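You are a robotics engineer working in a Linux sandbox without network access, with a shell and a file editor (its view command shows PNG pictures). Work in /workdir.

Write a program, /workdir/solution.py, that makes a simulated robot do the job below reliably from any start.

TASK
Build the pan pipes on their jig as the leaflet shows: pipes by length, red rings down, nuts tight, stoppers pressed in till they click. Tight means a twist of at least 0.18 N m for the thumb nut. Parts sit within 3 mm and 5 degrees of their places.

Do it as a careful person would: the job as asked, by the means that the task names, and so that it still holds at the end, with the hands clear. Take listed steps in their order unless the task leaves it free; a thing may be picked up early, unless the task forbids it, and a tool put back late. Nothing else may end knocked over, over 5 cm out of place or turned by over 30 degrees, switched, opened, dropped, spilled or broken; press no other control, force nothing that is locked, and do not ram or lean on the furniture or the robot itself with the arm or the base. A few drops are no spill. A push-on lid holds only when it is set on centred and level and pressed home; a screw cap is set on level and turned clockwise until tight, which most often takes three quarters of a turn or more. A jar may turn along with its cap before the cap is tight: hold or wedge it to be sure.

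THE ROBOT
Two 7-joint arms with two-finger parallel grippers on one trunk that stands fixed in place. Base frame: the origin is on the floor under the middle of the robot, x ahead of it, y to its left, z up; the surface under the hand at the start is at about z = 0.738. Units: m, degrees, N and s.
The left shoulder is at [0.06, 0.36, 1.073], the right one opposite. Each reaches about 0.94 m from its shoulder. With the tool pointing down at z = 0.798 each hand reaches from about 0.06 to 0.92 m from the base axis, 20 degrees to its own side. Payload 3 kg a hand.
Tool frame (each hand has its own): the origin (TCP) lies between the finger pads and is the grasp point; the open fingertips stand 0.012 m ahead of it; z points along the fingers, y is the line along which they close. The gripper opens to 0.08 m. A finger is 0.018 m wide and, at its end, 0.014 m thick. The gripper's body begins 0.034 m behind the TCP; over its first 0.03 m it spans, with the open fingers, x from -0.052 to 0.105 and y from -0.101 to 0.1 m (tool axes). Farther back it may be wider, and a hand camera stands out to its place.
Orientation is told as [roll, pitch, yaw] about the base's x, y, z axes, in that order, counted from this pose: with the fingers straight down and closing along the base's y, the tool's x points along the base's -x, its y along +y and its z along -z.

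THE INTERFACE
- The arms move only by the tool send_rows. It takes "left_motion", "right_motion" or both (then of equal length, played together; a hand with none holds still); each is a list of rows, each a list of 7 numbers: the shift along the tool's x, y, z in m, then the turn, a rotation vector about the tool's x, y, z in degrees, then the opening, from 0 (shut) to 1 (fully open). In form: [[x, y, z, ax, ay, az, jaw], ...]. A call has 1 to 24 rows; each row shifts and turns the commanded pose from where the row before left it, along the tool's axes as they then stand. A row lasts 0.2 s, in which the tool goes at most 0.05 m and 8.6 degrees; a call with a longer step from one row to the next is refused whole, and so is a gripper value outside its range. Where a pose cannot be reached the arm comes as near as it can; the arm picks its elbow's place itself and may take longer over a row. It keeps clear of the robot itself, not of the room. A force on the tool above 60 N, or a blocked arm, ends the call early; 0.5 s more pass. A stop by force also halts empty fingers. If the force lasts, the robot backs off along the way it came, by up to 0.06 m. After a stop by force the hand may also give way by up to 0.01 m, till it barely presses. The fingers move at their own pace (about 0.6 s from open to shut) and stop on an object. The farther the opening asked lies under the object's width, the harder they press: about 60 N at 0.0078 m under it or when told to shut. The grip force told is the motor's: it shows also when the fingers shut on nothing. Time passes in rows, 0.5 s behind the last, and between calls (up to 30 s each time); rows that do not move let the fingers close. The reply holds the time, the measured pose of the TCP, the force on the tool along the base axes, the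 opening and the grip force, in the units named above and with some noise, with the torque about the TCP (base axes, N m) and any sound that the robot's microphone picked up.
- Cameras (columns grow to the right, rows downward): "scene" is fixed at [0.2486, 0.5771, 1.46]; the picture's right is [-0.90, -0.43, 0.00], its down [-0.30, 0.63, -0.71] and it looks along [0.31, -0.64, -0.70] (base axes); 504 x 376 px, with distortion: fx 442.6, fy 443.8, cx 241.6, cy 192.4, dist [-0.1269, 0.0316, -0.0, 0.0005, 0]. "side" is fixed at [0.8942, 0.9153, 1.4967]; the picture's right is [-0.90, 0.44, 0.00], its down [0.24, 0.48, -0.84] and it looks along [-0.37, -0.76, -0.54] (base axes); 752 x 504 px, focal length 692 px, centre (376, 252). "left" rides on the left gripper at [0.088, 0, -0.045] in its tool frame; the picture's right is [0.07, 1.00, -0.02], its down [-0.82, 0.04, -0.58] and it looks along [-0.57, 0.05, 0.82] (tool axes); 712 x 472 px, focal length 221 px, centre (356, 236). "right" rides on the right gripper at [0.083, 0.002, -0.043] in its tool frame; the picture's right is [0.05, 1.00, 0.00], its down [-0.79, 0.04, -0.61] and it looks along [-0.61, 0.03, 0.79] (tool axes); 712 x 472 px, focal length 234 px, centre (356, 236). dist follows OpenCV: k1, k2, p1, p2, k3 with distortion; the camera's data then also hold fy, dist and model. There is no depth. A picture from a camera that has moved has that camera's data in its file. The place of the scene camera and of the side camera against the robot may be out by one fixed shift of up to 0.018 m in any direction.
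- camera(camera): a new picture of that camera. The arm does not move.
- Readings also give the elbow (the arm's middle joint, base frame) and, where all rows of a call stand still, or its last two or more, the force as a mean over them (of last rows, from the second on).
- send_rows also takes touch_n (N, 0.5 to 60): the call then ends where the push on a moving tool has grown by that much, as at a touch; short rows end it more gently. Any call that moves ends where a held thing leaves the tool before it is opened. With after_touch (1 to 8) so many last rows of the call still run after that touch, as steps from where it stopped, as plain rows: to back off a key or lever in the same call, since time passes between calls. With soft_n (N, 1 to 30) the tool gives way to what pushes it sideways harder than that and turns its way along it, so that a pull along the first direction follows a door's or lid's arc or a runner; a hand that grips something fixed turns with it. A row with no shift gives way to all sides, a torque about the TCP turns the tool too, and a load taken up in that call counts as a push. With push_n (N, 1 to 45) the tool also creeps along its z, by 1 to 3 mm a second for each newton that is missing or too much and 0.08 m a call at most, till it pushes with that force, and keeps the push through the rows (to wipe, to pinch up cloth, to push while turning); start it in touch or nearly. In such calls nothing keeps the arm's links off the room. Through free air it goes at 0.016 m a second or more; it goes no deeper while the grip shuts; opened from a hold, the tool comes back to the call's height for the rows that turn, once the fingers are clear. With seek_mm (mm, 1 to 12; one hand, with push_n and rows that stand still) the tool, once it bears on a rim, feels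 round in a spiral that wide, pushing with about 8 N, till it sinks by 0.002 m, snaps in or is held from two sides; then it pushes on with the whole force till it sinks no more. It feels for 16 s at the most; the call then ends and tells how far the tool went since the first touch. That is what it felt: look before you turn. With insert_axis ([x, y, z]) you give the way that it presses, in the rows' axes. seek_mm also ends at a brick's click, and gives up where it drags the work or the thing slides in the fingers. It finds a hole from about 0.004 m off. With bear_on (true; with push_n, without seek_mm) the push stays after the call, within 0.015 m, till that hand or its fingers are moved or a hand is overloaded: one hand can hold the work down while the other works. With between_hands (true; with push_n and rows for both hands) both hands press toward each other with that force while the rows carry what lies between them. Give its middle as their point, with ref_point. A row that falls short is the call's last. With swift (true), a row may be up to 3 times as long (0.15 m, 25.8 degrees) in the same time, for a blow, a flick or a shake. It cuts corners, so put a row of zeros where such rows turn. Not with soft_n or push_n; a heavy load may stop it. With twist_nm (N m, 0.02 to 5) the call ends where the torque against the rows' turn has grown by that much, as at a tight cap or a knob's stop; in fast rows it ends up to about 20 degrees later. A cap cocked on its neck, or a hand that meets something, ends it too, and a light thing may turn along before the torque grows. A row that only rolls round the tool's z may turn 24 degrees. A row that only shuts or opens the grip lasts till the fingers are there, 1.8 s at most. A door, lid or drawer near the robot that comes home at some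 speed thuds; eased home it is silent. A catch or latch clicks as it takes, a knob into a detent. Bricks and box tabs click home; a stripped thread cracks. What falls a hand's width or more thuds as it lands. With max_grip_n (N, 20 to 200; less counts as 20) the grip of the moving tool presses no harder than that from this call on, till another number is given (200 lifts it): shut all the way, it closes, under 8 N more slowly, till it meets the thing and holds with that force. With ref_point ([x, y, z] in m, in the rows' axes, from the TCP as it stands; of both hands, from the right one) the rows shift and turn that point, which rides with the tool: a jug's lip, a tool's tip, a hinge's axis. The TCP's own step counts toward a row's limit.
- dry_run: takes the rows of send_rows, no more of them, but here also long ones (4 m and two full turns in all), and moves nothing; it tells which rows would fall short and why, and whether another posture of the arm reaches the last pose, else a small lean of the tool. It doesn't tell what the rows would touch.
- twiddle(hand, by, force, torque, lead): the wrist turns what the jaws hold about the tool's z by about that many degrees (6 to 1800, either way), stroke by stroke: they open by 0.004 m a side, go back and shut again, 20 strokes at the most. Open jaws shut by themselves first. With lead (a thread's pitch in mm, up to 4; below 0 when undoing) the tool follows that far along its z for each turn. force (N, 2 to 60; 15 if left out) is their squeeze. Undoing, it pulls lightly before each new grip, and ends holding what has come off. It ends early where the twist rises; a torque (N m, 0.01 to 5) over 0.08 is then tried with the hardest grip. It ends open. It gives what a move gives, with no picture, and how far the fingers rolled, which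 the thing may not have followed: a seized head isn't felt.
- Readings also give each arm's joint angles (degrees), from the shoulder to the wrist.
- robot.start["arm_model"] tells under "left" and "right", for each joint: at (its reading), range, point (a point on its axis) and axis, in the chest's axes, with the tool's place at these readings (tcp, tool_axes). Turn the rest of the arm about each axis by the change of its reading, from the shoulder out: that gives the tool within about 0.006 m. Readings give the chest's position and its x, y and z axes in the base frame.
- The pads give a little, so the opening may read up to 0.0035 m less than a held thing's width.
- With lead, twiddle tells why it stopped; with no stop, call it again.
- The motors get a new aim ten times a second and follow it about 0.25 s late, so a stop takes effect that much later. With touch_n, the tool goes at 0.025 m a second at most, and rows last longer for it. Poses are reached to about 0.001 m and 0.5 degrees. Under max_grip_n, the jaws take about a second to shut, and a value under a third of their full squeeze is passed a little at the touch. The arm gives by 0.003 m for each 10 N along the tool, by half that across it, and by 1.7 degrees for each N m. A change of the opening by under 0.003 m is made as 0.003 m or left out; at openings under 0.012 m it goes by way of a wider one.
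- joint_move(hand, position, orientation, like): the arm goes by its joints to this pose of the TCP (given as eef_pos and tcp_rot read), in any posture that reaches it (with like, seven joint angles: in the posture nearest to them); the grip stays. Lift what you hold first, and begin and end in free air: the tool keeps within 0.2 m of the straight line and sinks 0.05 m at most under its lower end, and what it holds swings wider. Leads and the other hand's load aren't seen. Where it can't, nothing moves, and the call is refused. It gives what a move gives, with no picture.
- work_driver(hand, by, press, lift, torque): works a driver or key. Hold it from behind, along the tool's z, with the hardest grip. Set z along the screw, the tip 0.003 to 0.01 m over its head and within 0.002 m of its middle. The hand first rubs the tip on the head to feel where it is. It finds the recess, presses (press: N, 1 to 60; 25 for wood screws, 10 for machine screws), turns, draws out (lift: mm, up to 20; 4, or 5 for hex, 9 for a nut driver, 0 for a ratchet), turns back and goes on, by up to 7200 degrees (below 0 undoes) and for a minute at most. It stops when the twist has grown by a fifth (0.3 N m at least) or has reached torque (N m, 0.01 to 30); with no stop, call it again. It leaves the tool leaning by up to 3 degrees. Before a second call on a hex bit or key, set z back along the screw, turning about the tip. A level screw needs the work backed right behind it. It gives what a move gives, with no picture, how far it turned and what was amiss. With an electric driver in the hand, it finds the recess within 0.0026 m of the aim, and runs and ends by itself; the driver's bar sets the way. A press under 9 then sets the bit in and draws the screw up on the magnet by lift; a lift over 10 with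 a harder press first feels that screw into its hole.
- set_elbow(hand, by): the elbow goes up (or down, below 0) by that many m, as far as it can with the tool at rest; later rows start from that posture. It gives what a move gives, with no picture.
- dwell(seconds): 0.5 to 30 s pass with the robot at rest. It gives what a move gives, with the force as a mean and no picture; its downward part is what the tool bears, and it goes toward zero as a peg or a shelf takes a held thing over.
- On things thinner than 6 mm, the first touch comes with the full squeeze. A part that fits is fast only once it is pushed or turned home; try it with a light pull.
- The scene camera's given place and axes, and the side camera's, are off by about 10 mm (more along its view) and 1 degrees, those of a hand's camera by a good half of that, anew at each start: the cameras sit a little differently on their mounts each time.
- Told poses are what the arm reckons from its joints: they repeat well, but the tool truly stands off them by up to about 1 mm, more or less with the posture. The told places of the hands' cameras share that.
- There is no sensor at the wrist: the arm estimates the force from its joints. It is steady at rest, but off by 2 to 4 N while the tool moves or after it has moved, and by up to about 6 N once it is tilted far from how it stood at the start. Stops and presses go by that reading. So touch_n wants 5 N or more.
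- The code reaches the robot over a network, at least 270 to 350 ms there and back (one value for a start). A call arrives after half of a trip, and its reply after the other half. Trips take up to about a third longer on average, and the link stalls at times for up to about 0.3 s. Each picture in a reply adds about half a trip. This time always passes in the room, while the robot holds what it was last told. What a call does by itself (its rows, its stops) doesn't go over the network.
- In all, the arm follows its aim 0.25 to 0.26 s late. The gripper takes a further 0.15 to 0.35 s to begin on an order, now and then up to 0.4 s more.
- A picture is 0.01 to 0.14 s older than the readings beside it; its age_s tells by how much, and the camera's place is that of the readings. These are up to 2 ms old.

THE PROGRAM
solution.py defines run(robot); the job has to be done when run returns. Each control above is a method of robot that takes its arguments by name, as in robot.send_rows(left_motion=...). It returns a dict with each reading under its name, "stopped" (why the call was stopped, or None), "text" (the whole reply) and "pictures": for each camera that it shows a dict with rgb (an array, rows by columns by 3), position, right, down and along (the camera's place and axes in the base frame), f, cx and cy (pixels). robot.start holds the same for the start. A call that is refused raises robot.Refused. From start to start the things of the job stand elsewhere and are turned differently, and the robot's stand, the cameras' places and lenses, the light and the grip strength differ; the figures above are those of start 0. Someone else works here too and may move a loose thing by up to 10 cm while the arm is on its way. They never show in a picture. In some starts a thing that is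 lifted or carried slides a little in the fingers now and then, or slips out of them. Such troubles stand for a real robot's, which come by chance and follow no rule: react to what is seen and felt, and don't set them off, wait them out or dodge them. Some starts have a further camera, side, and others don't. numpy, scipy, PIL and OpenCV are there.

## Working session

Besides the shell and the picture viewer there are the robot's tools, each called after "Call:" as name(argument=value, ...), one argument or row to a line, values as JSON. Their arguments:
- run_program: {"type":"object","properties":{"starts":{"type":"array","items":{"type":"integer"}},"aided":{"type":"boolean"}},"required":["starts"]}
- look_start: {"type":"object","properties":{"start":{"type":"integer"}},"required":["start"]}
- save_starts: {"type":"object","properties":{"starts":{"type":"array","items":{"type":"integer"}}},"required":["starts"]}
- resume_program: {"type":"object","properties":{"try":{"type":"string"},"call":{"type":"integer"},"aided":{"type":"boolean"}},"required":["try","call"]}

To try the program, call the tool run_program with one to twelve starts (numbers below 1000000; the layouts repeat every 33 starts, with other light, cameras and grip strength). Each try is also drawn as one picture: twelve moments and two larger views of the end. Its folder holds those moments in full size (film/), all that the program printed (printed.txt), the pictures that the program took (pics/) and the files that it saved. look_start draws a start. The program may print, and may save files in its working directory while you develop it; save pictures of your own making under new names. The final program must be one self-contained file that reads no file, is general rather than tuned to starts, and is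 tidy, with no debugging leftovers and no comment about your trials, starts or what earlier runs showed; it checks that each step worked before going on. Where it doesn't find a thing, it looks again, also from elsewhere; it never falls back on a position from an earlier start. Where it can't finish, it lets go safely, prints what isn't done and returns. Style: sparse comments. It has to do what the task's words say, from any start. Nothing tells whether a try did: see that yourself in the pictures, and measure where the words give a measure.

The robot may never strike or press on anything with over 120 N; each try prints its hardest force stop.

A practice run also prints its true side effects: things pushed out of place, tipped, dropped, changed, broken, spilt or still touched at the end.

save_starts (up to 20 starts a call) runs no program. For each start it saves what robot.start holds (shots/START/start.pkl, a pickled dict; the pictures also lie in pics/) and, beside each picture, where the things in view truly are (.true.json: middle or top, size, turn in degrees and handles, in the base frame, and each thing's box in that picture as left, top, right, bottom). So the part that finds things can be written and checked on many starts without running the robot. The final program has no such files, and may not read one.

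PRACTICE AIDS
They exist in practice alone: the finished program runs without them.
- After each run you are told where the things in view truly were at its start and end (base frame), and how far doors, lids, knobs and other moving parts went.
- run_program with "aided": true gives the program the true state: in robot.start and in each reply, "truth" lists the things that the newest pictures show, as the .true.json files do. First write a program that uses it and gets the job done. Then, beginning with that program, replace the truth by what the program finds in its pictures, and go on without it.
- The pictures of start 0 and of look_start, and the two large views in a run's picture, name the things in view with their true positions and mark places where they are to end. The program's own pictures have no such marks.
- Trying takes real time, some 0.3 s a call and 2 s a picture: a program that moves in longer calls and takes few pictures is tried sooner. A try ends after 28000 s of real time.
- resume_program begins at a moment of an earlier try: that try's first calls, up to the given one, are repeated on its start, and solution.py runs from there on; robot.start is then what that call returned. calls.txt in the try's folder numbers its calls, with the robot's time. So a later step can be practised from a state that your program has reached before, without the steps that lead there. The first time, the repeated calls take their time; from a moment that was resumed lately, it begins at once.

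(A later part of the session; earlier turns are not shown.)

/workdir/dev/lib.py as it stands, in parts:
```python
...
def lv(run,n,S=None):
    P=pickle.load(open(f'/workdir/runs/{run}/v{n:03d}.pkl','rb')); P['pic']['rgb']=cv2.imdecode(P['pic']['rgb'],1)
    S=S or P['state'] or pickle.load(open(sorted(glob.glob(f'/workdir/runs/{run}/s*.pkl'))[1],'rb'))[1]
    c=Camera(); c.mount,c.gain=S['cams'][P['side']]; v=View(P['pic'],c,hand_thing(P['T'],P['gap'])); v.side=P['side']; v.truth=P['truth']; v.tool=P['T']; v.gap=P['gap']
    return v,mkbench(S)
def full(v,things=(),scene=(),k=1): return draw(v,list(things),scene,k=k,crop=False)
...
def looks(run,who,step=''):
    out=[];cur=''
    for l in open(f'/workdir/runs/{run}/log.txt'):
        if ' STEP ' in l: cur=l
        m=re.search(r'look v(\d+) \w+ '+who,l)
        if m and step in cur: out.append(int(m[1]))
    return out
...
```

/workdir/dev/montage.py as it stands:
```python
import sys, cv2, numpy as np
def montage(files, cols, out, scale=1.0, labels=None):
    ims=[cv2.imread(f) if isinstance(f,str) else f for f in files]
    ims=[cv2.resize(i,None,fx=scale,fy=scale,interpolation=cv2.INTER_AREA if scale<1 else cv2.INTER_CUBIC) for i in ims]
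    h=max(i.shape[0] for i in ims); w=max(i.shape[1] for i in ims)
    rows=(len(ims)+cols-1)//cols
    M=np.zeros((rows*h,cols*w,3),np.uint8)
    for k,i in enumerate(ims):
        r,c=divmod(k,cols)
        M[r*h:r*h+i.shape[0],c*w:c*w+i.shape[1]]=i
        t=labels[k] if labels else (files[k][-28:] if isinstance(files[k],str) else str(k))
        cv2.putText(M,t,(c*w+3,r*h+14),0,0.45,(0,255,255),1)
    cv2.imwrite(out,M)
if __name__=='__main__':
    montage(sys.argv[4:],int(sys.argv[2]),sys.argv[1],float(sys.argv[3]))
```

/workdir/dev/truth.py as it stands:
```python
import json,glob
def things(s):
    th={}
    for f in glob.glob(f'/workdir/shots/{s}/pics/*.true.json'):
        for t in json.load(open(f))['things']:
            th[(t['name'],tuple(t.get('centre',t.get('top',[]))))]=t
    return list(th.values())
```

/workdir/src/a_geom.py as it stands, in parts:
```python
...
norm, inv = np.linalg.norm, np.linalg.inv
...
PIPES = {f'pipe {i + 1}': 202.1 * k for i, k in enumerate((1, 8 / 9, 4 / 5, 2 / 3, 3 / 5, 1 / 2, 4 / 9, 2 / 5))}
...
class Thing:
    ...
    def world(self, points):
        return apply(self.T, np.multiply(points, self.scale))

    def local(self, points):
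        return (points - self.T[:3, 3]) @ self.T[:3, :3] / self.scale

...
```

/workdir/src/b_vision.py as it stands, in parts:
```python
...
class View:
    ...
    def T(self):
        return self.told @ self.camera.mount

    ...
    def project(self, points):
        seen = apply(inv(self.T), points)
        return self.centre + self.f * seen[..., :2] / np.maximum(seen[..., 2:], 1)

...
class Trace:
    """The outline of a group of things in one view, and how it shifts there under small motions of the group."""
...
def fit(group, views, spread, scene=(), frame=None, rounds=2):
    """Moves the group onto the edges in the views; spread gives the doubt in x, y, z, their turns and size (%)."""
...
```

Call:
run_program(
  starts=[0,3,10,17,2,5],
)

```text
start 0: the program ran to its end; ended at 1824 s after 895 calls; force stops 0; side effects: none; picture: runs/018_start0/film.png
truly, at the start (base frame, m): post band middle [0.452, 0.16, 0.783], turned 83.0 degrees; plain band middle [0.407, -0.149, 0.761], turned 86.0 degrees; cane pipe middle [0.69, 0.218, 0.846], turned -179.0 degrees; cane pipe middle [0.613, 0.229, 0.835], turned 91.0 degrees; cane pipe middle [0.605, -0.264, 0.827], turned -84.0 degrees; cane pipe middle [0.528, -0.355, 0.814], turned -63.0 degrees; cane pipe middle [0.631, -0.323, 0.807], turned 33.0 degrees; cane pipe middle [0.552, -0.254, 0.797], turned -51.0 degrees; cane pipe middle [0.685, 0.29, 0.792], turned 55.0 degrees; cane pipe middle [0.587, 0.266, 0.787], turned 37.0 degrees; thumb nut middle [0.527, 0.287, 0.754], turned 36.0 degrees; thumb nut middle [0.46, -0.266, 0.754], turned 145.0 degrees; pipe stopper middle [0.494, 0.166, 0.756], turned 89.0 degrees; pipe stopper middle [0.519, 0.104, 0.759], turned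 110.0 degrees; pipe stopper middle [0.484, 0.051, 0.756], turned -161.0 degrees; pipe stopper middle [0.529, -0.008, 0.756], turned 90.0 degrees
truly, at the end (base frame, m): post band middle [0.604, -0.024, 0.807], turned 83.0 degrees; plain band middle [0.605, -0.024, 0.817], turned 83.0 degrees; cane pipe middle [0.614, 0.053, 0.867], turned 173.0 degrees; cane pipe middle [0.612, 0.032, 0.856], turned 144.0 degrees; cane pipe middle [0.609, 0.009, 0.847], turned -94.0 degrees; cane pipe middle [0.606, -0.013, 0.834], turned -115.0 degrees; cane pipe middle [0.604, -0.035, 0.828], turned 81.0 degrees; cane pipe middle [0.601, -0.058, 0.818], turned -60.0 degrees; cane pipe middle [0.598, -0.08, 0.812], turned 119.0 degrees; cane pipe middle [0.595, -0.102, 0.808], turned 91.0 degrees; thumb nut middle [0.588, -0.151, 0.829], turned 133.0 degrees; thumb nut middle [0.62, 0.102, 0.829], turned 48.0 degrees; pipe stopper middle [0.609, 0.009, 0.928], turned -88.0 degrees; pipe stopper middle [0.612, 0.032, 0.945], turned -167.0 degrees; pipe stopper middle [0.606, -0.013, 0.901], turned -106.0 degrees; pipe stopper middle [0.598, -0.08, 0.858], turned -105.0 degrees
fit the stopper of pipe 5: the fingers were stopped on the way to the stopper
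The pan pipes are built.

start 3: the program ran to its end; ended at 1914 s after 982 calls; force stops 0; side effects: none; picture: runs/018_start3/film.png
truly, at the start (base frame, m): post band middle [0.455, 0.087, 0.788], turned -97.0 degrees; plain band middle [0.412, -0.276, 0.766], turned 95.0 degrees; cane pipe middle [0.62, -0.426, 0.854], turned -54.0 degrees; cane pipe middle [0.67, 0.187, 0.843], turned 75.0 degrees; cane pipe middle [0.63, 0.132, 0.834], turned 13.0 degrees; cane pipe middle [0.678, 0.153, 0.82], turned 55.0 degrees; cane pipe middle [0.615, -0.353, 0.813], turned 52.0 degrees; cane pipe middle [0.593, 0.219, 0.803], turned -153.0 degrees; cane pipe middle [0.561, -0.341, 0.797], turned 139.0 degrees; cane pipe middle [0.538, -0.442, 0.793], turned -94.0 degrees; thumb nut middle [0.512, 0.228, 0.758], turned -73.0 degrees; thumb nut middle [0.477, -0.378, 0.758], turned 172.0 degrees; pipe stopper middle [0.495, 0.072, 0.76], turned -129.0 degrees; pipe stopper middle [0.544, 0.002, 0.76], turned -13.0 degrees; pipe stopper middle [0.542, -0.031, 0.76], turned 113.0 degrees; pipe stopper middle [0.486, -0.061, 0.763], turned -22.0 degrees
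truly, at the end (base frame, m): post band middle [0.613, -0.101, 0.813], turned -97.0 degrees; plain band middle [0.614, -0.101, 0.824], turned 83.0 degrees; cane pipe middle [0.623, -0.021, 0.875], turned -31.0 degrees; cane pipe middle [0.62, -0.044, 0.864], turned 99.0 degrees; cane pipe middle [0.618, -0.067, 0.855], turned 49.0 degrees; cane pipe middle [0.615, -0.09, 0.841], turned 111.0 degrees; cane pipe middle [0.613, -0.113, 0.835], turned 48.0 degrees; cane pipe middle [0.61, -0.136, 0.824], turned -143.0 degrees; cane pipe middle [0.607, -0.159, 0.819], turned 131.0 degrees; cane pipe middle [0.604, -0.182, 0.814], turned -97.0 degrees; thumb nut middle [0.629, 0.03, 0.836], turned -102.0 degrees; thumb nut middle [0.598, -0.232, 0.836], turned 51.0 degrees; pipe stopper middle [0.62, -0.044, 0.956], turned -105.0 degrees; pipe stopper middle [0.604, -0.182, 0.857], turned -87.0 degrees; pipe stopper middle [0.607, -0.159, 0.866], turned -88.0 degrees; pipe stopper middle [0.623, -0.021, 0.979], turned -14.0 degrees
fit the left nut: the nut slipped out of the fingers
The pan pipes are built.

start 10: the program ran to its end; ended at 2110 s after 1080 calls; force stops 0; side effects: none; picture: runs/018_start10/film.png
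truly, at the start (base frame, m): post band middle [0.413, -0.013, 0.784], turned 83.0 degrees; plain band middle [0.316, -0.355, 0.761], turned -104.0 degrees; cane pipe middle [0.622, -0.005, 0.85], turned 69.0 degrees; cane pipe middle [0.571, 0.027, 0.839], turned -100.0 degrees; cane pipe middle [0.624, 0.083, 0.83], turned 91.0 degrees; cane pipe middle [0.57, 0.109, 0.816], turned 119.0 degrees; cane pipe middle [0.485, -0.546, 0.809], turned 75.0 degrees; cane pipe middle [0.419, -0.511, 0.799], turned -75.0 degrees; cane pipe middle [0.498, -0.485, 0.793], turned -35.0 degrees; cane pipe middle [0.466, -0.461, 0.789], turned 86.0 degrees; thumb nut middle [0.528, 0.022, 0.754], turned -46.0 degrees; thumb nut middle [0.412, -0.413, 0.754], turned 130.0 degrees; pipe stopper middle [0.485, -0.066, 0.756], turned 108.0 degrees; pipe stopper middle [0.439, -0.102, 0.756], turned -172.0 degrees; pipe stopper middle [0.345, -0.101, 0.756], turned -108.0 degrees; pipe stopper middle [0.471, -0.162, 0.756], turned 23.0 degrees
truly, at the end (base frame, m): post band middle [0.533, -0.233, 0.809], turned 76.0 degrees; plain band middle [0.534, -0.233, 0.82], turned -104.0 degrees; cane pipe middle [0.554, -0.153, 0.872], turned 70.0 degrees; cane pipe middle [0.548, -0.176, 0.86], turned -114.0 degrees; cane pipe middle [0.542, -0.199, 0.851], turned 93.0 degrees; cane pipe middle [0.537, -0.221, 0.837], turned 112.0 degrees; cane pipe middle [0.531, -0.244, 0.831], turned 76.0 degrees; cane pipe middle [0.525, -0.267, 0.82], turned -70.0 degrees; cane pipe middle [0.519, -0.29, 0.815], turned -102.0 degrees; cane pipe middle [0.513, -0.312, 0.81], turned 86.0 degrees; thumb nut middle [0.566, -0.104, 0.832], turned -70.0 degrees; thumb nut middle [0.501, -0.362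, 0.832], turned -150.0 degrees; pipe stopper middle [0.519, -0.29, 0.862], turned -115.0 degrees; pipe stopper middle [0.531, -0.244, 0.894], turned -76.0 degrees; pipe stopper middle [0.537, -0.221, 0.907], turned -97.0 degrees; pipe stopper middle [0.525, -0.267, 0.873], turned -108.0 degrees
fit the left nut: the grip missed the nut
The pan pipes are built.

start 17: the program ran to its end; ended at 1991 s after 1015 calls; force stops 0; side effects: none; picture: runs/018_start17/film.png
truly, at the start (base frame, m): post band middle [0.433, 0.185, 0.785], turned -89.0 degrees; plain band middle [0.439, -0.144, 0.764], turned -89.0 degrees; cane pipe middle [0.576, -0.223, 0.849], turned -64.0 degrees; cane pipe middle [0.644, 0.268, 0.838], turned 172.0 degrees; cane pipe middle [0.655, 0.328, 0.829], turned 142.0 degrees; cane pipe middle [0.567, -0.277, 0.816], turned 97.0 degrees; cane pipe middle [0.578, 0.271, 0.81], turned 146.0 degrees; cane pipe middle [0.638, -0.215, 0.8], turned 28.0 degrees; cane pipe middle [0.551, 0.34, 0.794], turned 139.0 degrees; cane pipe middle [0.648, -0.26, 0.79], turned 105.0 degrees; thumb nut middle [0.542, 0.295, 0.757], turned 124.0 degrees; thumb nut middle [0.53, -0.233, 0.757], turned 159.0 degrees; pipe stopper middle [0.378, 0.195, 0.751], turned 152.0 degrees; pipe stopper middle [0.533, 0.13, 0.758], turned 63.0 degrees; pipe stopper middle [0.514, 0.075, 0.761], turned -111.0 degrees; pipe stopper middle [0.494, 0.035, 0.761], turned 69.0 degrees
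truly, at the end (base frame, m): post band middle [0.61, 0.024, 0.81], turned -89.0 degrees; plain band middle [0.61, 0.024, 0.82], turned -89.0 degrees; cane pipe middle [0.608, 0.103, 0.87], turned -64.0 degrees; cane pipe middle [0.609, 0.08, 0.859], turned -112.0 degrees; cane pipe middle [0.609, 0.057, 0.85], turned 174.0 degrees; cane pipe middle [0.61, 0.035, 0.837], turned 21.0 degrees; cane pipe middle [0.61, 0.012, 0.83], turned 102.0 degrees; cane pipe middle [0.61, -0.01, 0.82], turned 29.0 degrees; cane pipe middle [0.611, -0.032, 0.815], turned 112.0 degrees; cane pipe middle [0.612, -0.054, 0.81], turned 107.0 degrees; thumb nut middle [0.613, -0.104, 0.832], turned 29.0 degrees; thumb nut middle [0.607, 0.151, 0.832], turned 115.0 degrees; pipe stopper middle [0.61, 0.035, 0.904], turned 118.0 degrees; pipe stopper middle [0.61, -0.01, 0.871], turned -81.0 degrees; pipe stopper middle [0.609, 0.08, 0.948], turned -21.0 degrees; pipe stopper middle [0.609, 0.057, 0.93], turned 39.0 degrees
The pan pipes are built.

start 2: the program ran to its end; ended at 1635 s after 865 calls; force stops 0; side effects: none; picture: runs/018_start2/film.png
truly, at the start (base frame, m): post band middle [0.439, 0.117, 0.772], turned 88.0 degrees; plain band middle [0.416, -0.192, 0.75], turned 70.0 degrees; cane pipe middle [0.606, -0.306, 0.838], turned -33.0 degrees; cane pipe middle [0.624, -0.376, 0.826], turned 89.0 degrees; cane pipe middle [0.676, 0.244, 0.817], turned -116.0 degrees; cane pipe middle [0.687, 0.166, 0.804], turned -176.0 degrees; cane pipe middle [0.596, 0.171, 0.797], turned 77.0 degrees; cane pipe middle [0.555, -0.304, 0.787], turned 30.0 degrees; cane pipe middle [0.61, 0.231, 0.781], turned 65.0 degrees; cane pipe middle [0.527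, -0.365, 0.777], turned -42.0 degrees; thumb nut middle [0.541, 0.177, 0.743], turned -112.0 degrees; thumb nut middle [0.515, -0.301, 0.743], turned 47.0 degrees; pipe stopper middle [0.553, 0.08, 0.745], turned -152.0 degrees; pipe stopper middle [0.51, 0.085, 0.747], turned 115.0 degrees; pipe stopper middle [0.489, 0.0, 0.745], turned 154.0 degrees; pipe stopper middle [0.485, -0.038, 0.747], turned -58.0 degrees
truly, at the end (base frame, m): post band middle [0.607, -0.068, 0.797], turned 83.0 degrees; plain band middle [0.606, -0.068, 0.808], turned 83.0 degrees; cane pipe middle [0.615, 0.012, 0.859], turned -25.0 degrees; cane pipe middle [0.613, -0.011, 0.848], turned 126.0 degrees; cane pipe middle [0.61, -0.034, 0.839], turned -47.0 degrees; cane pipe middle [0.608, -0.057, 0.825], turned -122.0 degrees; cane pipe middle [0.605, -0.079, 0.818], turned 83.0 degrees; cane pipe middle [0.602, -0.102, 0.808], turned 61.0 degrees; cane pipe middle [0.6, -0.125, 0.803], turned 101.0 degrees; cane pipe middle [0.597, -0.148, 0.798], turned -43.0 degrees; thumb nut middle [0.592, -0.198, 0.82], turned 32.0 degrees; thumb nut middle [0.622, 0.063, 0.82], turned 73.0 degrees; pipe stopper middle [0.608, -0.057, 0.894], turned -106.0 degrees; pipe stopper middle [0.615, 0.012, 0.961], turned 93.0 degrees; pipe stopper middle [0.605, -0.079, 0.881], turned -105.0 degrees; pipe stopper middle [0.613, -0.011, 0.939], turned -80.0 degrees
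The pan pipes are built.

start 5: the program ran to its end; ended at 1699 s after 852 calls; force stops 0; side effects: none; picture: runs/018_start5/film.png
truly, at the start (base frame, m): post band middle [0.498, 0.189, 0.79], turned -94.0 degrees; plain band middle [0.457, -0.139, 0.765], turned 68.0 degrees; cane pipe middle [0.736, 0.262, 0.855], turned -70.0 degrees; cane pipe middle [0.695, 0.332, 0.844], turned -112.0 degrees; cane pipe middle [0.698, -0.231, 0.835], turned 171.0 degrees; cane pipe middle [0.675, -0.319, 0.822], turned -99.0 degrees; cane pipe middle [0.655, 0.28, 0.815], turned 149.0 degrees; cane pipe middle [0.591, -0.312, 0.805], turned -129.0 degrees; cane pipe middle [0.599, -0.235, 0.8], turned 2.0 degrees; cane pipe middle [0.631, 0.335, 0.795], turned -19.0 degrees; thumb nut middle [0.588, 0.295, 0.761], turned 62.0 degrees; thumb nut middle [0.545, -0.285, 0.761], turned -174.0 degrees; pipe stopper middle [0.547, 0.197, 0.763], turned -152.0 degrees; pipe stopper middle [0.554, 0.164, 0.763], turned -156.0 degrees; pipe stopper middle [0.531, 0.059, 0.763], turned -134.0 degrees; pipe stopper middle [0.568, 0.06, 0.766], turned -74.0 degrees
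truly, at the end (base frame, m): post band middle [0.663, 0.011, 0.815], turned -94.0 degrees; plain band middle [0.663, 0.012, 0.826], turned 86.0 degrees; cane pipe middle [0.668, 0.091, 0.876], turned -76.0 degrees; cane pipe middle [0.667, 0.068, 0.865], turned -41.0 degrees; cane pipe middle [0.665, 0.046, 0.856], turned -79.0 degrees; cane pipe middle [0.664, 0.023, 0.843], turned -73.0 degrees; cane pipe middle [0.662, 0.0, 0.836], turned -142.0 degrees; cane pipe middle [0.66, -0.022, 0.826], turned -43.0 degrees; cane pipe middle [0.659, -0.045, 0.821], turned -1.0 degrees; cane pipe middle [0.632, 0.335, 0.795], turned -19.0 degrees; thumb nut middle [0.654, -0.118, 0.838], turned -132.0 degrees; thumb nut middle [0.672, 0.141, 0.838], turned -172.0 degrees; pipe stopper middle [0.547, 0.197, 0.763], turned -152.0 degrees; pipe stopper middle [0.554, 0.165, 0.764], turned -155.0 degrees; pipe stopper middle [0.53, 0.059, 0.764], turned -135.0 degrees; pipe stopper middle [0.568, 0.06, 0.766], turned -74.0 degrees
fit the right nut: the fingers were stopped on the way to the nut
fit the right nut: the fingers were stopped on the way to the nut
fit the right nut: the fingers were stopped on the way to the nut
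fit the right nut: the left arm fell short
fit the right nut: the fingers were stopped on the way to the nut
fit the pipe 3: the pipe 3 does not go in
fit the pipe 3: something is in the way under the pipe 3
fit the pipe 8: no pipe 8 is within reach
fit the pipe 8: no pipe 8 is within reach
fit the pipe 8: no pipe 8 is within reach
fit the pipe 8: no pipe 8 is within reach
fit the pipe 8: no pipe 8 is within reach
fit the pipe 8: no pipe 8 is within reach
fit the pipe 8: no pipe 8 is within reach
fit the pipe 8: no pipe 8 is within reach
Not done: fit the pipe 8; fit the stopper of pipe 1; fit the stopper of pipe 2; fit the stopper of pipe 3; fit the stopper of pipe 4; fit the stopper of pipe 5; fit the stopper of pipe 6; fit the stopper of pipe 7; fit the stopper of pipe 8
```

```bash
cd /workdir/dev; ./sm 018_start5 | cut -c1-300; for s in 0 3 10 17 2; do echo == $s; ./sm 018_start$s | grep -E "nut|!|noi|nop|dry|MISSED|GONE|pipe.*rub|[0-9]F|sw-?[5-9][0-9]" | cut -c1-220; done
```

```text
#0 0s find work:
#41 84s fit post band: [r1 c10] MISSED ok.68
#66 155s fit plain band: [r1 c9] ok.66
#90 193s fit right nut: [l1 c10] d19.5 !'the fingers were stopped on the way to the nut') [l1 c11] d19.4 !'the fingers were stopped on the way to the nut') [l1 c16] d19.6 !'the fingers were stopped on the way to the nut') [l1 c19] MISSED !'the left arm fell short') MISSED [l1 c14] d19.1 !'the finger
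#341 634s fit left nut: [r1 c3 rest pipe 6] GONE nop*** [r1 c13] sw-35 d6.2 sw-36 w-.01 w.00 w-.01 w.00 w-.02 w-.03 w.01 w-.01 w.22 w.34
#477 890s fit pipe 1: [l1 c3] MISSED ok.67
#504 939s fit pipe 2: [l1 c12] ok.57
#527 980s fit pipe 3: [r1 c10] sw-26 d22.1 rub d21.9 noi d22.5 rub d22.7 noi d23.4 rub d22.9 noi d23.2 rub d22.9 noi d22.0 rub d21.5 noi d23.2 rub d23.0 noi d22.8 rub d22.5 noi d22.8 rub d22.7 noi d54.2 noi d55.0 noi !'the pipe 3 does not go in') d24.9 [r1 c17] sw-29 d1.8 ok.62
#734 1402s fit pipe 4: [r1 c13] sw-31 ok.53
#757 1444s fit pipe 5: [l1 c16] d1.9 ok.63
#783 1494s fit pipe 6: [r1 c10] ok.52
#809 1543s fit pipe 7: [r1 c9] ok.56
#832 1583s fit pipe 8: [None] !'no pipe 8 is within reach') [None] !'no pipe 8 is within reach') [None] !'no pipe 8 is within reach') [None] !'no pipe 8 is within reach') [None] !'no pipe 8 is within reach') [None] !'no pipe 8 is within reach') [None] !'no pipe 8 is within reach') [None] !'no pipe 8
1699.2 #852 END real 2337s
== 0
#90 188s fit right nut: [l1 c11] d5.5 w.22 w.42
#220 418s fit left nut: [r1 c6] sw-32 d5.3 sw-33 w.17 w.42
#365 707s fit pipe 3: [r1 c9] F MISSED ok.55
#489 938s fit pipe 8: [r1 c15] MISSED sw-30 MISSED sw-31 ok.55
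#668 1305s fit stop 5: [r0 c19 rest stopper] d7.9 !'the fingers were stopped on the way to the stopper') [r0 c23 rest stopper] d-1.7 sw-36 d-2.1 [r0 c16] sw31 d2.7 sw42 <snap> p-0.3T
== 3
#90 189s fit right nut: [r1 c7] d5.2 w.00 w-.01 w.01 w-.04 w.01 w.00 w-.02 w-.02 w-.05 w-.03 w.01 w-.03 w.36
#214 410s fit left nut: [r1 c12] <thud> !'the nut slipped out of the fingers')* [r1 c11] sw-25 d5.9 sw-40 w-.03 w-.04 w.01 w-.03 w.01 w-.04 w.00 w-.01 w-.02 w-.03 w-.03 w.00 w-.03 w.03 w-.02 w.00 w.45
#413 754s fit pipe 1: [r1 c3] MISSED ok.66
#674 1228s fit stop 3: [r0 c18 rest stopper] d-1.9 [r0 c12] sw38 nop [r0 c12] sw39 <snap> p-0.1T
#725 1342s fit stop 4: [r0 c20 rest stopper] [r0 c12] nop [r0 c14] <snap> p0.0T
#874 1681s fit stop 7: [r0 c35 rest stopper] F MISSED sw-26 d-2.4 sw-55 d-1.9 [r0 c12] sw-29 d1.6 <snap> p0.1T
== 10
#94 205s fit right nut: [r1 c9] F GONE nop* [r1 c10] GONE nop [r1 c10] GONE nop [r1 c9] GONE nop* [r1 c15] d5.7 w.01 w-.01 w.06 w-.02 w-.01 w.01 w-.03 w-.03 w.00 w-.02 w.01 w-.02 w.00 w-.03 w-.01 w.01 w.23 w.47
#272 532s fit left nut: [r1 c6 rest pipe 2] [r1 c11] !'the grip missed the nut') [r1 c14] GONE nop [r1 c11] sw-25 d6.7 w-.02 w.00 w.00 w.01 w-.01 w-.01 w.00 w.01 w-.01 w-.01 w-.01 w-.03 w-.01 w.01 w-.02 w-.03 w.13 w.30
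#908 1744s fit stop 6: [l0 c21 rest stopper] sw28 d-1.8 sw31 [r0 c13] F nop [r0 c14] d1.8 <snap> p0.3T
== 17
#94 199s fit right nut: [l1 c5 rest pipe 5] [l1 c3 rest pipe 7] [l1 c7] d4.6 w.34
#224 446s fit left nut: [r1 c3 rest pipe 1] [r1 c7 rest pipe 4] sw-26 [r1 c7] sw-25 d5.1 sw-27 w-.01 w.01 w.01 w-.01 w-.01 w-.01 w-.01 w-.02 w-.01 w-.02 w-.02 w-.02 w.18 w.28 w.30
#475 908s fit pipe 4: [r1 c14] sw-26 d55.9 noi sw-48 ok.49
#513 976s fit pipe 5: [r1 c9] F MISSED ok.48
#717 1353s fit stop 4: [l-1 c16 rest stopper] sw-58 [r0 c10] F nop [r0 c13] sw-37 d2.9 <snap> p-0.2T
#889 1724s fit stop 7: [l0 c16 rest stopper] MISSED d-1.8 [r0 c11] nop [r0 c13] sw-26 d2.1 d1.7 <snap> p-0.1T
== 2
#41 81s fit post band: [r1 c9] MISSED d3.3 rub ok.67
#94 198s fit right nut: [l1 c23] sw34 d5.0 sw34 w-.02 w-.01 w-.02 w.02 w.34
#228 431s fit left nut: [r1 c15 rest pipe 6] [r1 c12] sw-36 d4.5 sw-40 w.18 w.27 w.36
#343 642s fit pipe 1: [r1 c3] MISSED sw-30 ok.66
#447 834s fit pipe 5: [r1 c9] F MISSED ok.49
#707 1306s fit stop 6: [r0 c26 rest stopper] sw-33 [r0 c13] sw29 nop [r0 c15] sw28 d2.0 sw47 d1.9 <snap> p0.4T
```

```bash
cd /workdir/dev; ./lg 018_start5 90 170 | grep -E "PLAN|TROUBLE|descend|MISSED" | cut -c1-170; ./lf 018_start5 99 101 140; ./lg 018_start5 527 575 | grep -E "PLAN|picked|load moved|descend|work" | sed -E 's/^ ?[0-9.]+ //; s/ real.*//' | cut -c1-170 | head -14;  ./lg 018_start5 690 734 | grep -E "PLAN|picked|load moved|descend|TROUBLE" | sed -E 's/^ ?[0-9.]+ //; s/ real.*//' | cut -c1-170
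```

```text
 192.8 #90 PLAN 0s ('left', 'nut', 1, 'cost 10', 'at', [281.0, -8.0, 6.0], '[588.3 294.7 770.4 | 30.0 0.0 0.0]', 'open 36.4', 'build', '[653.6 -118.6 846.1 | -10.0 0.0 0.
 218.3 #104 descend left 19.5 off [1.01 0.39]
 218.3 #104 TROUBLE Trouble('the fingers were stopped on the way to the nut') 
 230.5 #110 PLAN 0s ('left', 'nut', 1, 'cost 11', 'at', [280.0, -7.0, 6.0], '[587.9 294.3 770.2 | 30.0 0.0 0.0]', 'open 36.4', 'build', '[653.6 -118.6 846.1 | -10.0 0.0 0
 248.1 #121 descend left 19.4 off [1.09 0.27]
 248.1 #121 TROUBLE Trouble('the fingers were stopped on the way to the nut') 
 260.4 #127 PLAN 0s ('left', 'nut', 1, 'cost 16', 'at', [280.0, -7.0, 6.0], '[587.9 294.4 770.0 | 30.0 0.0 0.0]', 'open 36.4', 'build', '[653.6 -118.6 846.1 | -10.0 0.0 0
 277.5 #138 descend left 19.6 off [ 1.04 -0.12]
 277.5 #138 TROUBLE Trouble('the fingers were stopped on the way to the nut') 
 289.8 #144 PLAN 0s ('left', 'nut', 1, 'cost 19', 'at', [280.0, -7.0, 6.0], '[587.9 294.4 770.1 | -45.0 0.0 0.0]', 'open 30.4', 'build', '[653.6 -118.6 846.1 | -10.0 0.0 
 300.4 #150 MISSED [588.1 294.5 796.1 | -45.0 0.0 0.0] [589.6 295.9 799.8 | -44.7 -0.2 1.3] [ 1.9 25.7 4.4 130.3 -7.2 23.3 -32.2] sp_force: 0.2 right_joint angles: [-17.0
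 302.5 #152 TROUBLE Trouble('the left arm fell short') 
 308.1 #155 MISSED [590.4 295.0 829.5 | -44.9 -0.4 1.6] [587.6 295.4 817.6 | -45.2 0.3 -1.1] [ -0.5 23.3 6.9 130.1 -4.5 27.9 -35.3] ight_grasp_force: 0.1 right_joint angl
 315.6 #158 PLAN 0s ('left', 'nut', 1, 'cost 14', 'at', [280.0, -8.0, 6.0], '[588.1 294.6 770.0 | 30.0 0.0 0.0]', 'open 36.4', 'build', '[653.6 -118.6 846.1 | -10.0 0.0 0
 333.1 #169 descend left 19.1 off [0.81 0.29]
 333.1 #169 TROUBLE Trouble('the fingers were stopped on the way to the nut') 
#99 . l 8 [586.9 293.8 796.4] [30.0, 0.2, 0.2] F [-1.0, -0.8, 0.0] gap 35.9 0.0 
#100 look v030 left observe
#101 . l 4 [587. 294. 792.3] [30.0, 0.2, 0.2] F [-2.1, -0.4, 0.2] gap 35.9 0.1 

#527 PLAN 0s ('right', 'pipe 3', 1, 'cost 10', 'at', [-240.0, -156.0, 81.0], '[698.5 -230.8 901.5 | 0.0 -18.0 0.0]', 'open 28.7', 'build', '[665.4 45.3 922.2 | 85.7 -18.0
#539 descend left -0.7 off [-0.44 0.49]
#541 picked True [ 0.31 -0.13 -0.51 0. 0. 0. ] gap 16.9 of 16.7
#544 load moved [-4.54 -0.28 1.95 0.12 2. 0. ] tip [ 0.23 -0.56 0.32] score [0.47 0.52] 
#544 work moved True [ 0.29 -0.07 -0.69 0. 0. 0.08] 0.66 
#547 load moved [-0.03 0.06 -0.09 -0.14 -0.13 0.01] tip [-0.35 0.41 0.01] score [0.5 0.52] 
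#547 work moved True [ 0.2 0.02 -0.06 0. 0. 0.01] 0.65 
#551 descend left 22.1 off [0.2 0.33]
#555 descend left 21.9 off [-0.2 0.73]
#559 load moved [-0.06 -0.2 -0.18 0.1 -0.61 -0.03] tip [-1.55 -0.47 0.28] score [0.49 0.52] 
#559 work moved True [ 0.15 -0.13 -0.2 0. 0. 0.02] 0.65 
#562 load moved [-0.01 -0.17 -0.03 -0.08 -0. 0.03] tip [-0.01 0.06 -0.03] score [0.46 0.51] 
#562 work moved True [ 0.18 -0.02 -0.12 0. 0. 0.05] 0.66 
#566 descend left 22.5 off [-0.37 0.08]
#692 load moved [ 0. -0.08 0. -0.04 0.03 0.07] tip [ 0.07 0.06 -0.02] score [0.58 0.58] 
#695 descend left 24.9 off [-1.79 0.43]
#700 load moved [-0.03 0.43 -0.1 0.19 0.26 -0.11] tip [ 0.6 -0.11 -0.26] score [0.58 0.57] 
#703 load moved [-0.01 -0.09 -0.02 -0.09 -0.08 0.03] tip [-0.21 0.15 0.04] score [0.56 0.56] 
#705 descend left 0.1 off [ 0.71 -0.21]
#711 PLAN 0s ('right', 'pipe 3', 1, 'cost 17', 'at', [-240.0, -156.0, 80.0], '[698.8 -230.9 910.9 | -30.0 0.0 0.0]', 'open 28.7', 'build', '[665.8 47.0 931.0 | 71.0 0.0 0
#720 descend left -0.9 off [0.66 0.55]
#722 picked True [ 0.5 -0.06 -0.74 0. 0. 0. ] gap 16.5 of 16.7
#725 load moved [-0. -0.02 0.16 0.12 0.39 -0.06] tip [ 1.05 -0.34 0.15] score [0.48 0.48] 
#728 load moved [-0. 0.08 -0.67 -0.18 0.06 -0.06] tip [ 0.15 0.58 -0.67] score [0.37 0.38] 
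#731 descend left 1.8 off [-0.07 0.81]
#734 PLAN 0s ('right', 'pipe 4', 1, 'cost 13', 'at', [-329.0, -139.0, 67.0], '[675.6 -317.5 884.7 | 60.0 -18.0 0.0]', 'open 28.7', 'build', '[664.3 24.1 904.0 | 85.9 -18.
```

View /workdir/runs/018_start5/film.png

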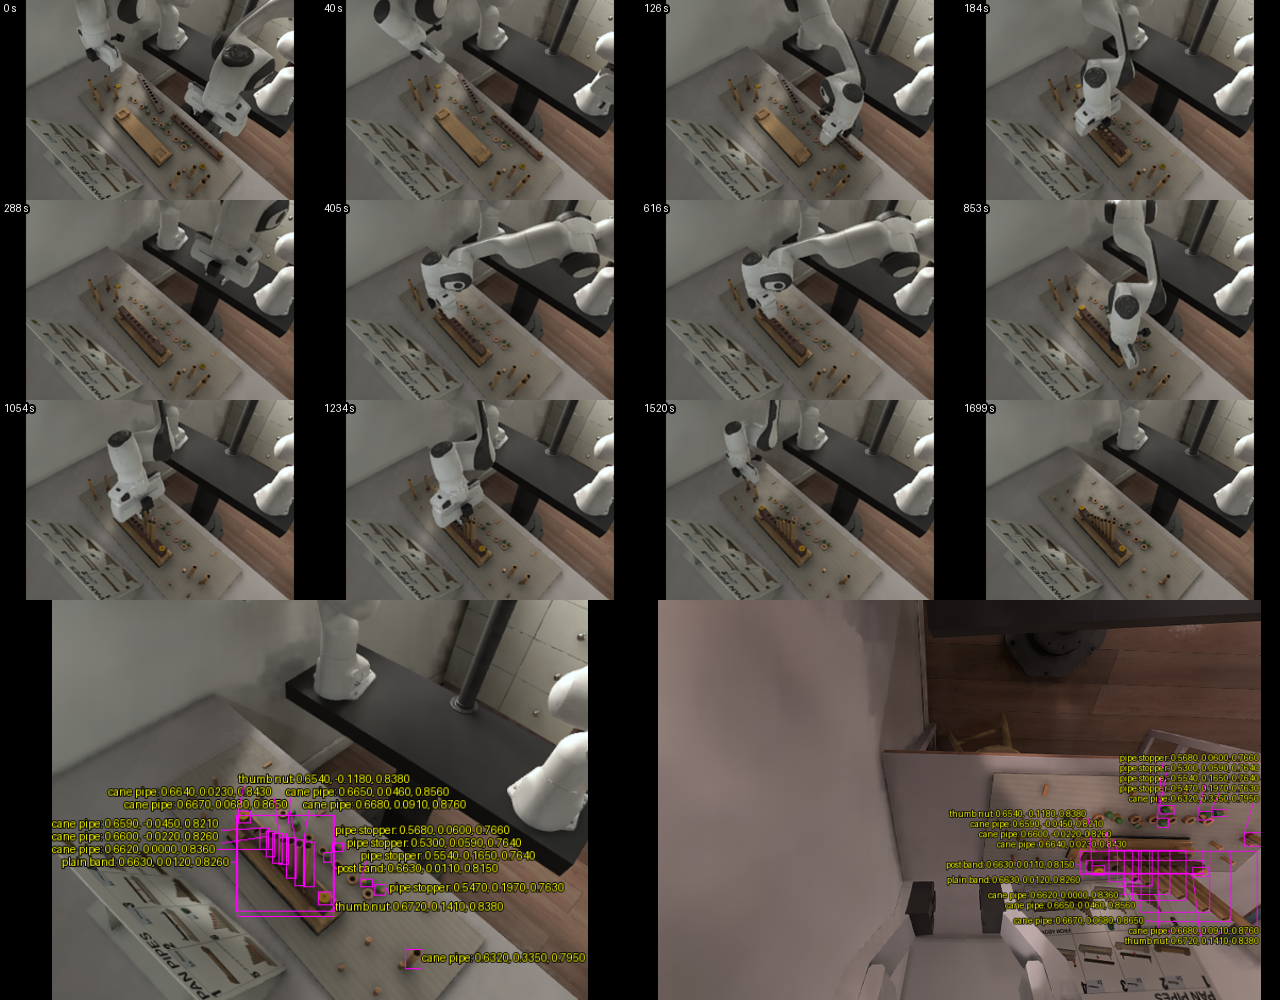

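```bash
cd /workdir/dev; grep -E "search" ../runs/018_start5/log.txt | cut -c1-900 | sed 's/\.0//g' | head -3; cat t11.py
```

```text
  84.5 #41   search [('pipe 2', 1, [326, -113, 90]), ('pipe 7', 1, [-249, -56, 45]), ('pipe 1', 1, [258, -159, 101]), ('pipe 5', 1, [270, -77, 61]), ('pipe 8', 1, [-261, -59, 40]), ('pipe 3', 1, [-240, -156, 81]), ('pipe 4', 1, [-330, -139, 67]), ('pipe 6', 1, [-330, -54, 51]), ('post band', 1, [168, 75, 34]), ('plain band', 1, [-164, 93, 10]), ('stopper', 0, [40, 33, 8]), ('stopper', 1, [44, -5, 11]), ('stopper', 0, [-6, -16, 8]), ('stopper', 1, [-102, 17, 11]), ('stopper', 0, [147, 17, 8]), ('stopper', 1, [-72, -0, 11]), ('stopper', 0, [179, 26, 8]), ('stopper', 0, [-198, -13, 8]), ('nut', 1, [281, -8, 6]), ('nut', 1, [-305, -6, 6])] missing []
 650 #347   search [] missing ['pipe 8']
 655.1 #350   search [] missing ['pipe 8']
# initial search on recorded tours
from lib import *
from truth import things as TT
cv2.setNumThreads(1)
NM={'cane pipe':'pipe','thumb nut':'nut','pipe stopper':'stopper','post band':'band','plain band':'band'}
def rep(name,st,B,t):
    err={}
    for x in TT(st):
        if x['name'] in NM: err[NM[x['name']]]=max(err.get(NM[x['name']],0),min([round(norm(l.middle-np.array(x['centre'])*1000)) for l in B.loose if family(l.kind)==NM[x['name']]] or [999]))
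    print(name,'missing',B.missing,err,'%.0fs'%(time.time()-t),flush=True)
for a in sys.argv[1:]:
    if a.isdigit():
        st=int(a); V,r=load5(st); fit([r],V[2:9],(1,1,1,0,0,.3,.5)); B=Bench(r); U=[V[2],V[7],V[8],V[9],V[15],V[16],V[17]]
    else:
        st=int(a.split('start')[1]); U=[lv(a,n) for n in ((1,4,6,7,8,11,13,14) if a<'010' else (1,4,6,7,8,9,12,14,15,16))]; B=U[0][1]; B.loose=[]; U=[u[0] for u in U]
    t=time.time(); B.search(U); rep(a,st,B,t)
```

```bash
cd /workdir/dev; grep -E "search|GONE" ../runs/018_start5/log.txt | cut -c1-200 | sed 's/\.0//g' | tail -n +2; ./lg 018_start5 341 365 | grep look; for s in 0 3 10 17 2 5; do grep -E "search" ../runs/018_start$s/log.txt | head -1 | grep -o "missing.*"; done
```

```text
 650 #347   GONE [('pipe 8', [-265, -62, 40])]
 650 #347   search [] missing ['pipe 8']
 655.1 #350   search [] missing ['pipe 8']
 659.1 #353   search [] missing ['pipe 8']
 663.5 #356   search [('pipe 8', 0, [91, -140, -1])] missing []
 650.0 #347 look v044 right observe
 655.1 #350 look v045 right look_at
 659.1 #353 look v046 right look_at
 663.5 #356 look v047 right look_at
 670.2 #359 look v048 right observe
 673.6 #362 look v049 right observe
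missing []
missing []
missing []
missing []
missing []
missing []
```

```bash
cd /workdir/dev; for s in 0 3 10 17 2; do grep -E "search" ../runs/018_start$s/log.txt | head -1 | grep -oE "pipe [0-9]', [01], \[[^]]*\]" | sed -E "s/pipe .', 1, //; s/\.0//g; s/, [0-9]+\]/]/" | sort | tr '\n' ' '; echo; done; cat > t30.py <<'E'
from lib import *
ims=[]
run='018_start5'; ns=looks(run,'observe','pipe 5')[:1]+looks(run,'observe','pipe 7')[:1]
for n in ns:
    v,b=lv(run,n); ims.append(full(v,[b.fixed[1]]+[t for t in b.loose if t.kind in PIPES],b.things)[60:420,100:620])
montage(ims,2,'m.png')
E
OMP_NUM_THREADS=1 python3 t30.py
```

```text
[-240, -79] [-244, -134] [-301, -168] [-345, -68] [258, -160] [259, -80] [293, -49] [331, -146] 
[-240, -79] [-246, -133] [-318, -146] [-343, -68] [233, -92] [259, -137] [291, -126] [314, -46] 
[-232, -94] [-248, -130] [-292, -61] [-309, -132] [240, -132] [258, -75] [324, -112] [336, -55] 
[-244, -127] [-251, -63] [-292, -137] [-307, -53] [249, -142] [253, -75] [310, -154] [325, -48] 
[-237, -130] [-240, -79] [-303, -156] [-304, -58] [234, -65] [240, -156] [295, -72] [317, -137] 
```

View /workdir/dev/m.png

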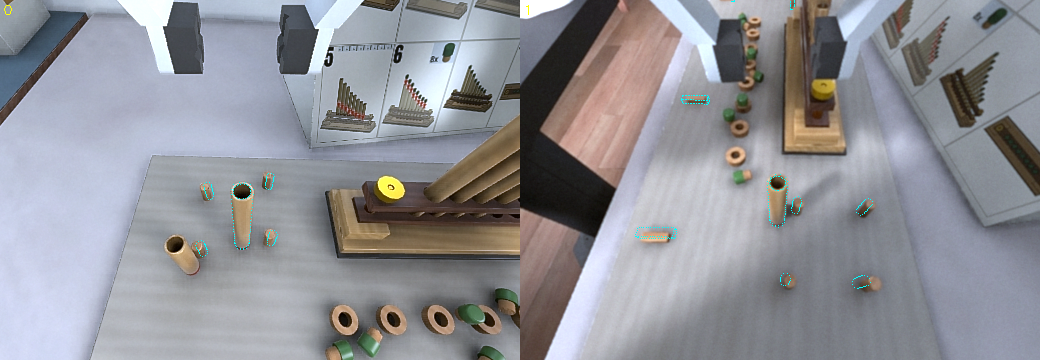

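```bash
cd /workdir/dev; ./lg 018_start10 94 125 | grep -E "look|GONE|search" | cut -c1-90 | head -8; ./lg 018_start10 295 345 a | grep -E "PLAN|look|GONE|search|max_grip|TROUBLE|descend" | cut -c1-150 | head -16;  ./lg 018_start0 668 682 | grep -E "PLAN|look|descend"| cut -c1-150
```

```text
 205.3 #94 look v028 right fit_part
 220.7 #100 look v029 right observe
 224.1 #103 look v030 right observe
 224.1 #103 GONE [('stopper', [-153.0, 13.0, 8.0])]
 224.1 #103 search [] missing ['stopper']
 230.9 #106 look v031 right look_at
 230.9 #106 search [('stopper', 1, [-151.0, 13.0, 11.0])] missing []
 237.2 #109 look v032 right observe
 580.1 #297 look v048 right observe
 583.5 #300 look v049 right observe
 590.0 #303 descend left -0.0 off [-0.02 0.03]
 592.7 #304 . r 3 {'max_grip_n': 28} [527.4 21.3 762.6] [29.9, -0.2, 0.0] F [0.1, 0.3, -0.7] Tz -0.01 gap 0.0 30.2 
 594.4 #305 TROUBLE Trouble('the grip missed the nut') 
 607.1 #311 PLAN 0s ('right', 'nut', 1, 'cost 14', 'at', [242.0, -35.0, 7.0], '[527.4 21.3 762.4 | 15.0 0.0 0.0]', 'open 37.0', 'build', '[565.9 -103.
 615.9 #315 look v050 right observe
 615.9 #315 GONE [('nut', [246.0, -39.0, 7.0])]
 615.9 #315 search [('nut', 1, [287.0, 21.0, 6.0])] missing []
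 615.9 #315 PLAN 0s ('right', 'nut', 1, 'cost 11', 'at', [287.0, 21.0, 6.0], '[483.6 79.0 761.9 | 0.0 0.0 0.0]', 'open 37.0', 'build', '[565.9 -103.8 
 619.6 #318 look v051 right observe
 623.1 #321 look v052 right observe
 629.6 #324 descend left -0.1 off [-0.06 0.07]
 631.6 #325 . r 3 {'max_grip_n': 28} [483.2 78.9 762.7] [-0.1, 0.2, 0.0] F [-1.0, -0.3, 1.1] Tz 0.12 gap 24.6 26.1 
 641.5 #330 look v053 right follow_load
 645.8 #333 look v054 right follow_load
1305.3 #668 PLAN 21s ('right', 'stopper', 0, 'cost 19', 'at', [7.0, -25.0, 8.0], '[525.9 -6.8 762.3 | -15.8 0.0 0.0]', 'open 22.0', 'rest', '[435.3 -2
1331.2 #671 look v097 right observe
1334.7 #674 look v098 right observe
1342.2 #678 descend left 7.9 off [0.09 0.46]
```

```bash
cd /workdir/dev; cat >> lib.py <<'E'
def crop(v,p,things=(),scene=(),r=45,k=3):
    c=v.project(np.array(p)[None])[0].astype(int)
    im=cv2.copyMakeBorder(cv2.rotate(full(v,things,scene,k=k),cv2.ROTATE_180),*[r*k]*4,cv2.BORDER_CONSTANT)
    return cv2.rotate(im[c[1]*k:(c[1]+2*r)*k,c[0]*k:(c[0]+2*r)*k],cv2.ROTATE_180)
E
cat > t30.py <<'E'
from lib import *
ims=[]
for run,n,p in (('018_start10',29,(-153,13,8)),('018_start10',30,(-153,13,8)),('018_start10',31,(-153,13,8)),('018_start0',98,(7,-25,8))):
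    v,b=lv(run,n); p=b.rings.world(p); t=[t for t in b.loose if norm(t.middle-p)<30]; print(v.project(p[None]),[round(Trace([x],v,b.things).share,2) for x in t],norm(v.eye-p))
    ims.append(crop(v,p,t+[b.rings],b.things))
montage(ims,4,'m.png')
for s in (0,3,10,17,2,5):
    U=[lv(f'018_start{s}',n) for n in (1,4,6,7,8,9,12,14,15,16)]; b=U[0][1]; U=[u[0] for u in U]; P=b.fixed[1]
    sc=fit([P],U,(2,2,0,0,0,.3,2),b.things,rounds=3); print(s,'%.3f %.3f %.2f'%(b.scale,P.scale,sc),b.rings.local(P.T[:3,3]))
E
OMP_NUM_THREADS=1 python3 t30.py
```

```text
[[297.37  86.3 ]] [np.float64(1.0)] 160.94439628757155
[[245.97 151.26]] [np.float64(1.0)] 77.68927979644695
[[323.89 265.02]] [] 346.54724424157587
[[337.96 297.38]] [np.float64(0.93)] 109.41062893053072
0 0.975 0.984 0.28 [-0.2   0.29  0.  ]
3 1.009 1.019 0.32 [ 0.2 -0.7  0. ]
10 1.016 1.027 0.32 [-0.08  0.33  0.  ]
17 0.978 0.987 0.24 [-0.35  0.61  0.  ]
2 1.002 1.020 0.34 [0.62 2.43 0.  ]
5 0.992 1.005 0.30 [-1.31  0.24  0.  ]
```

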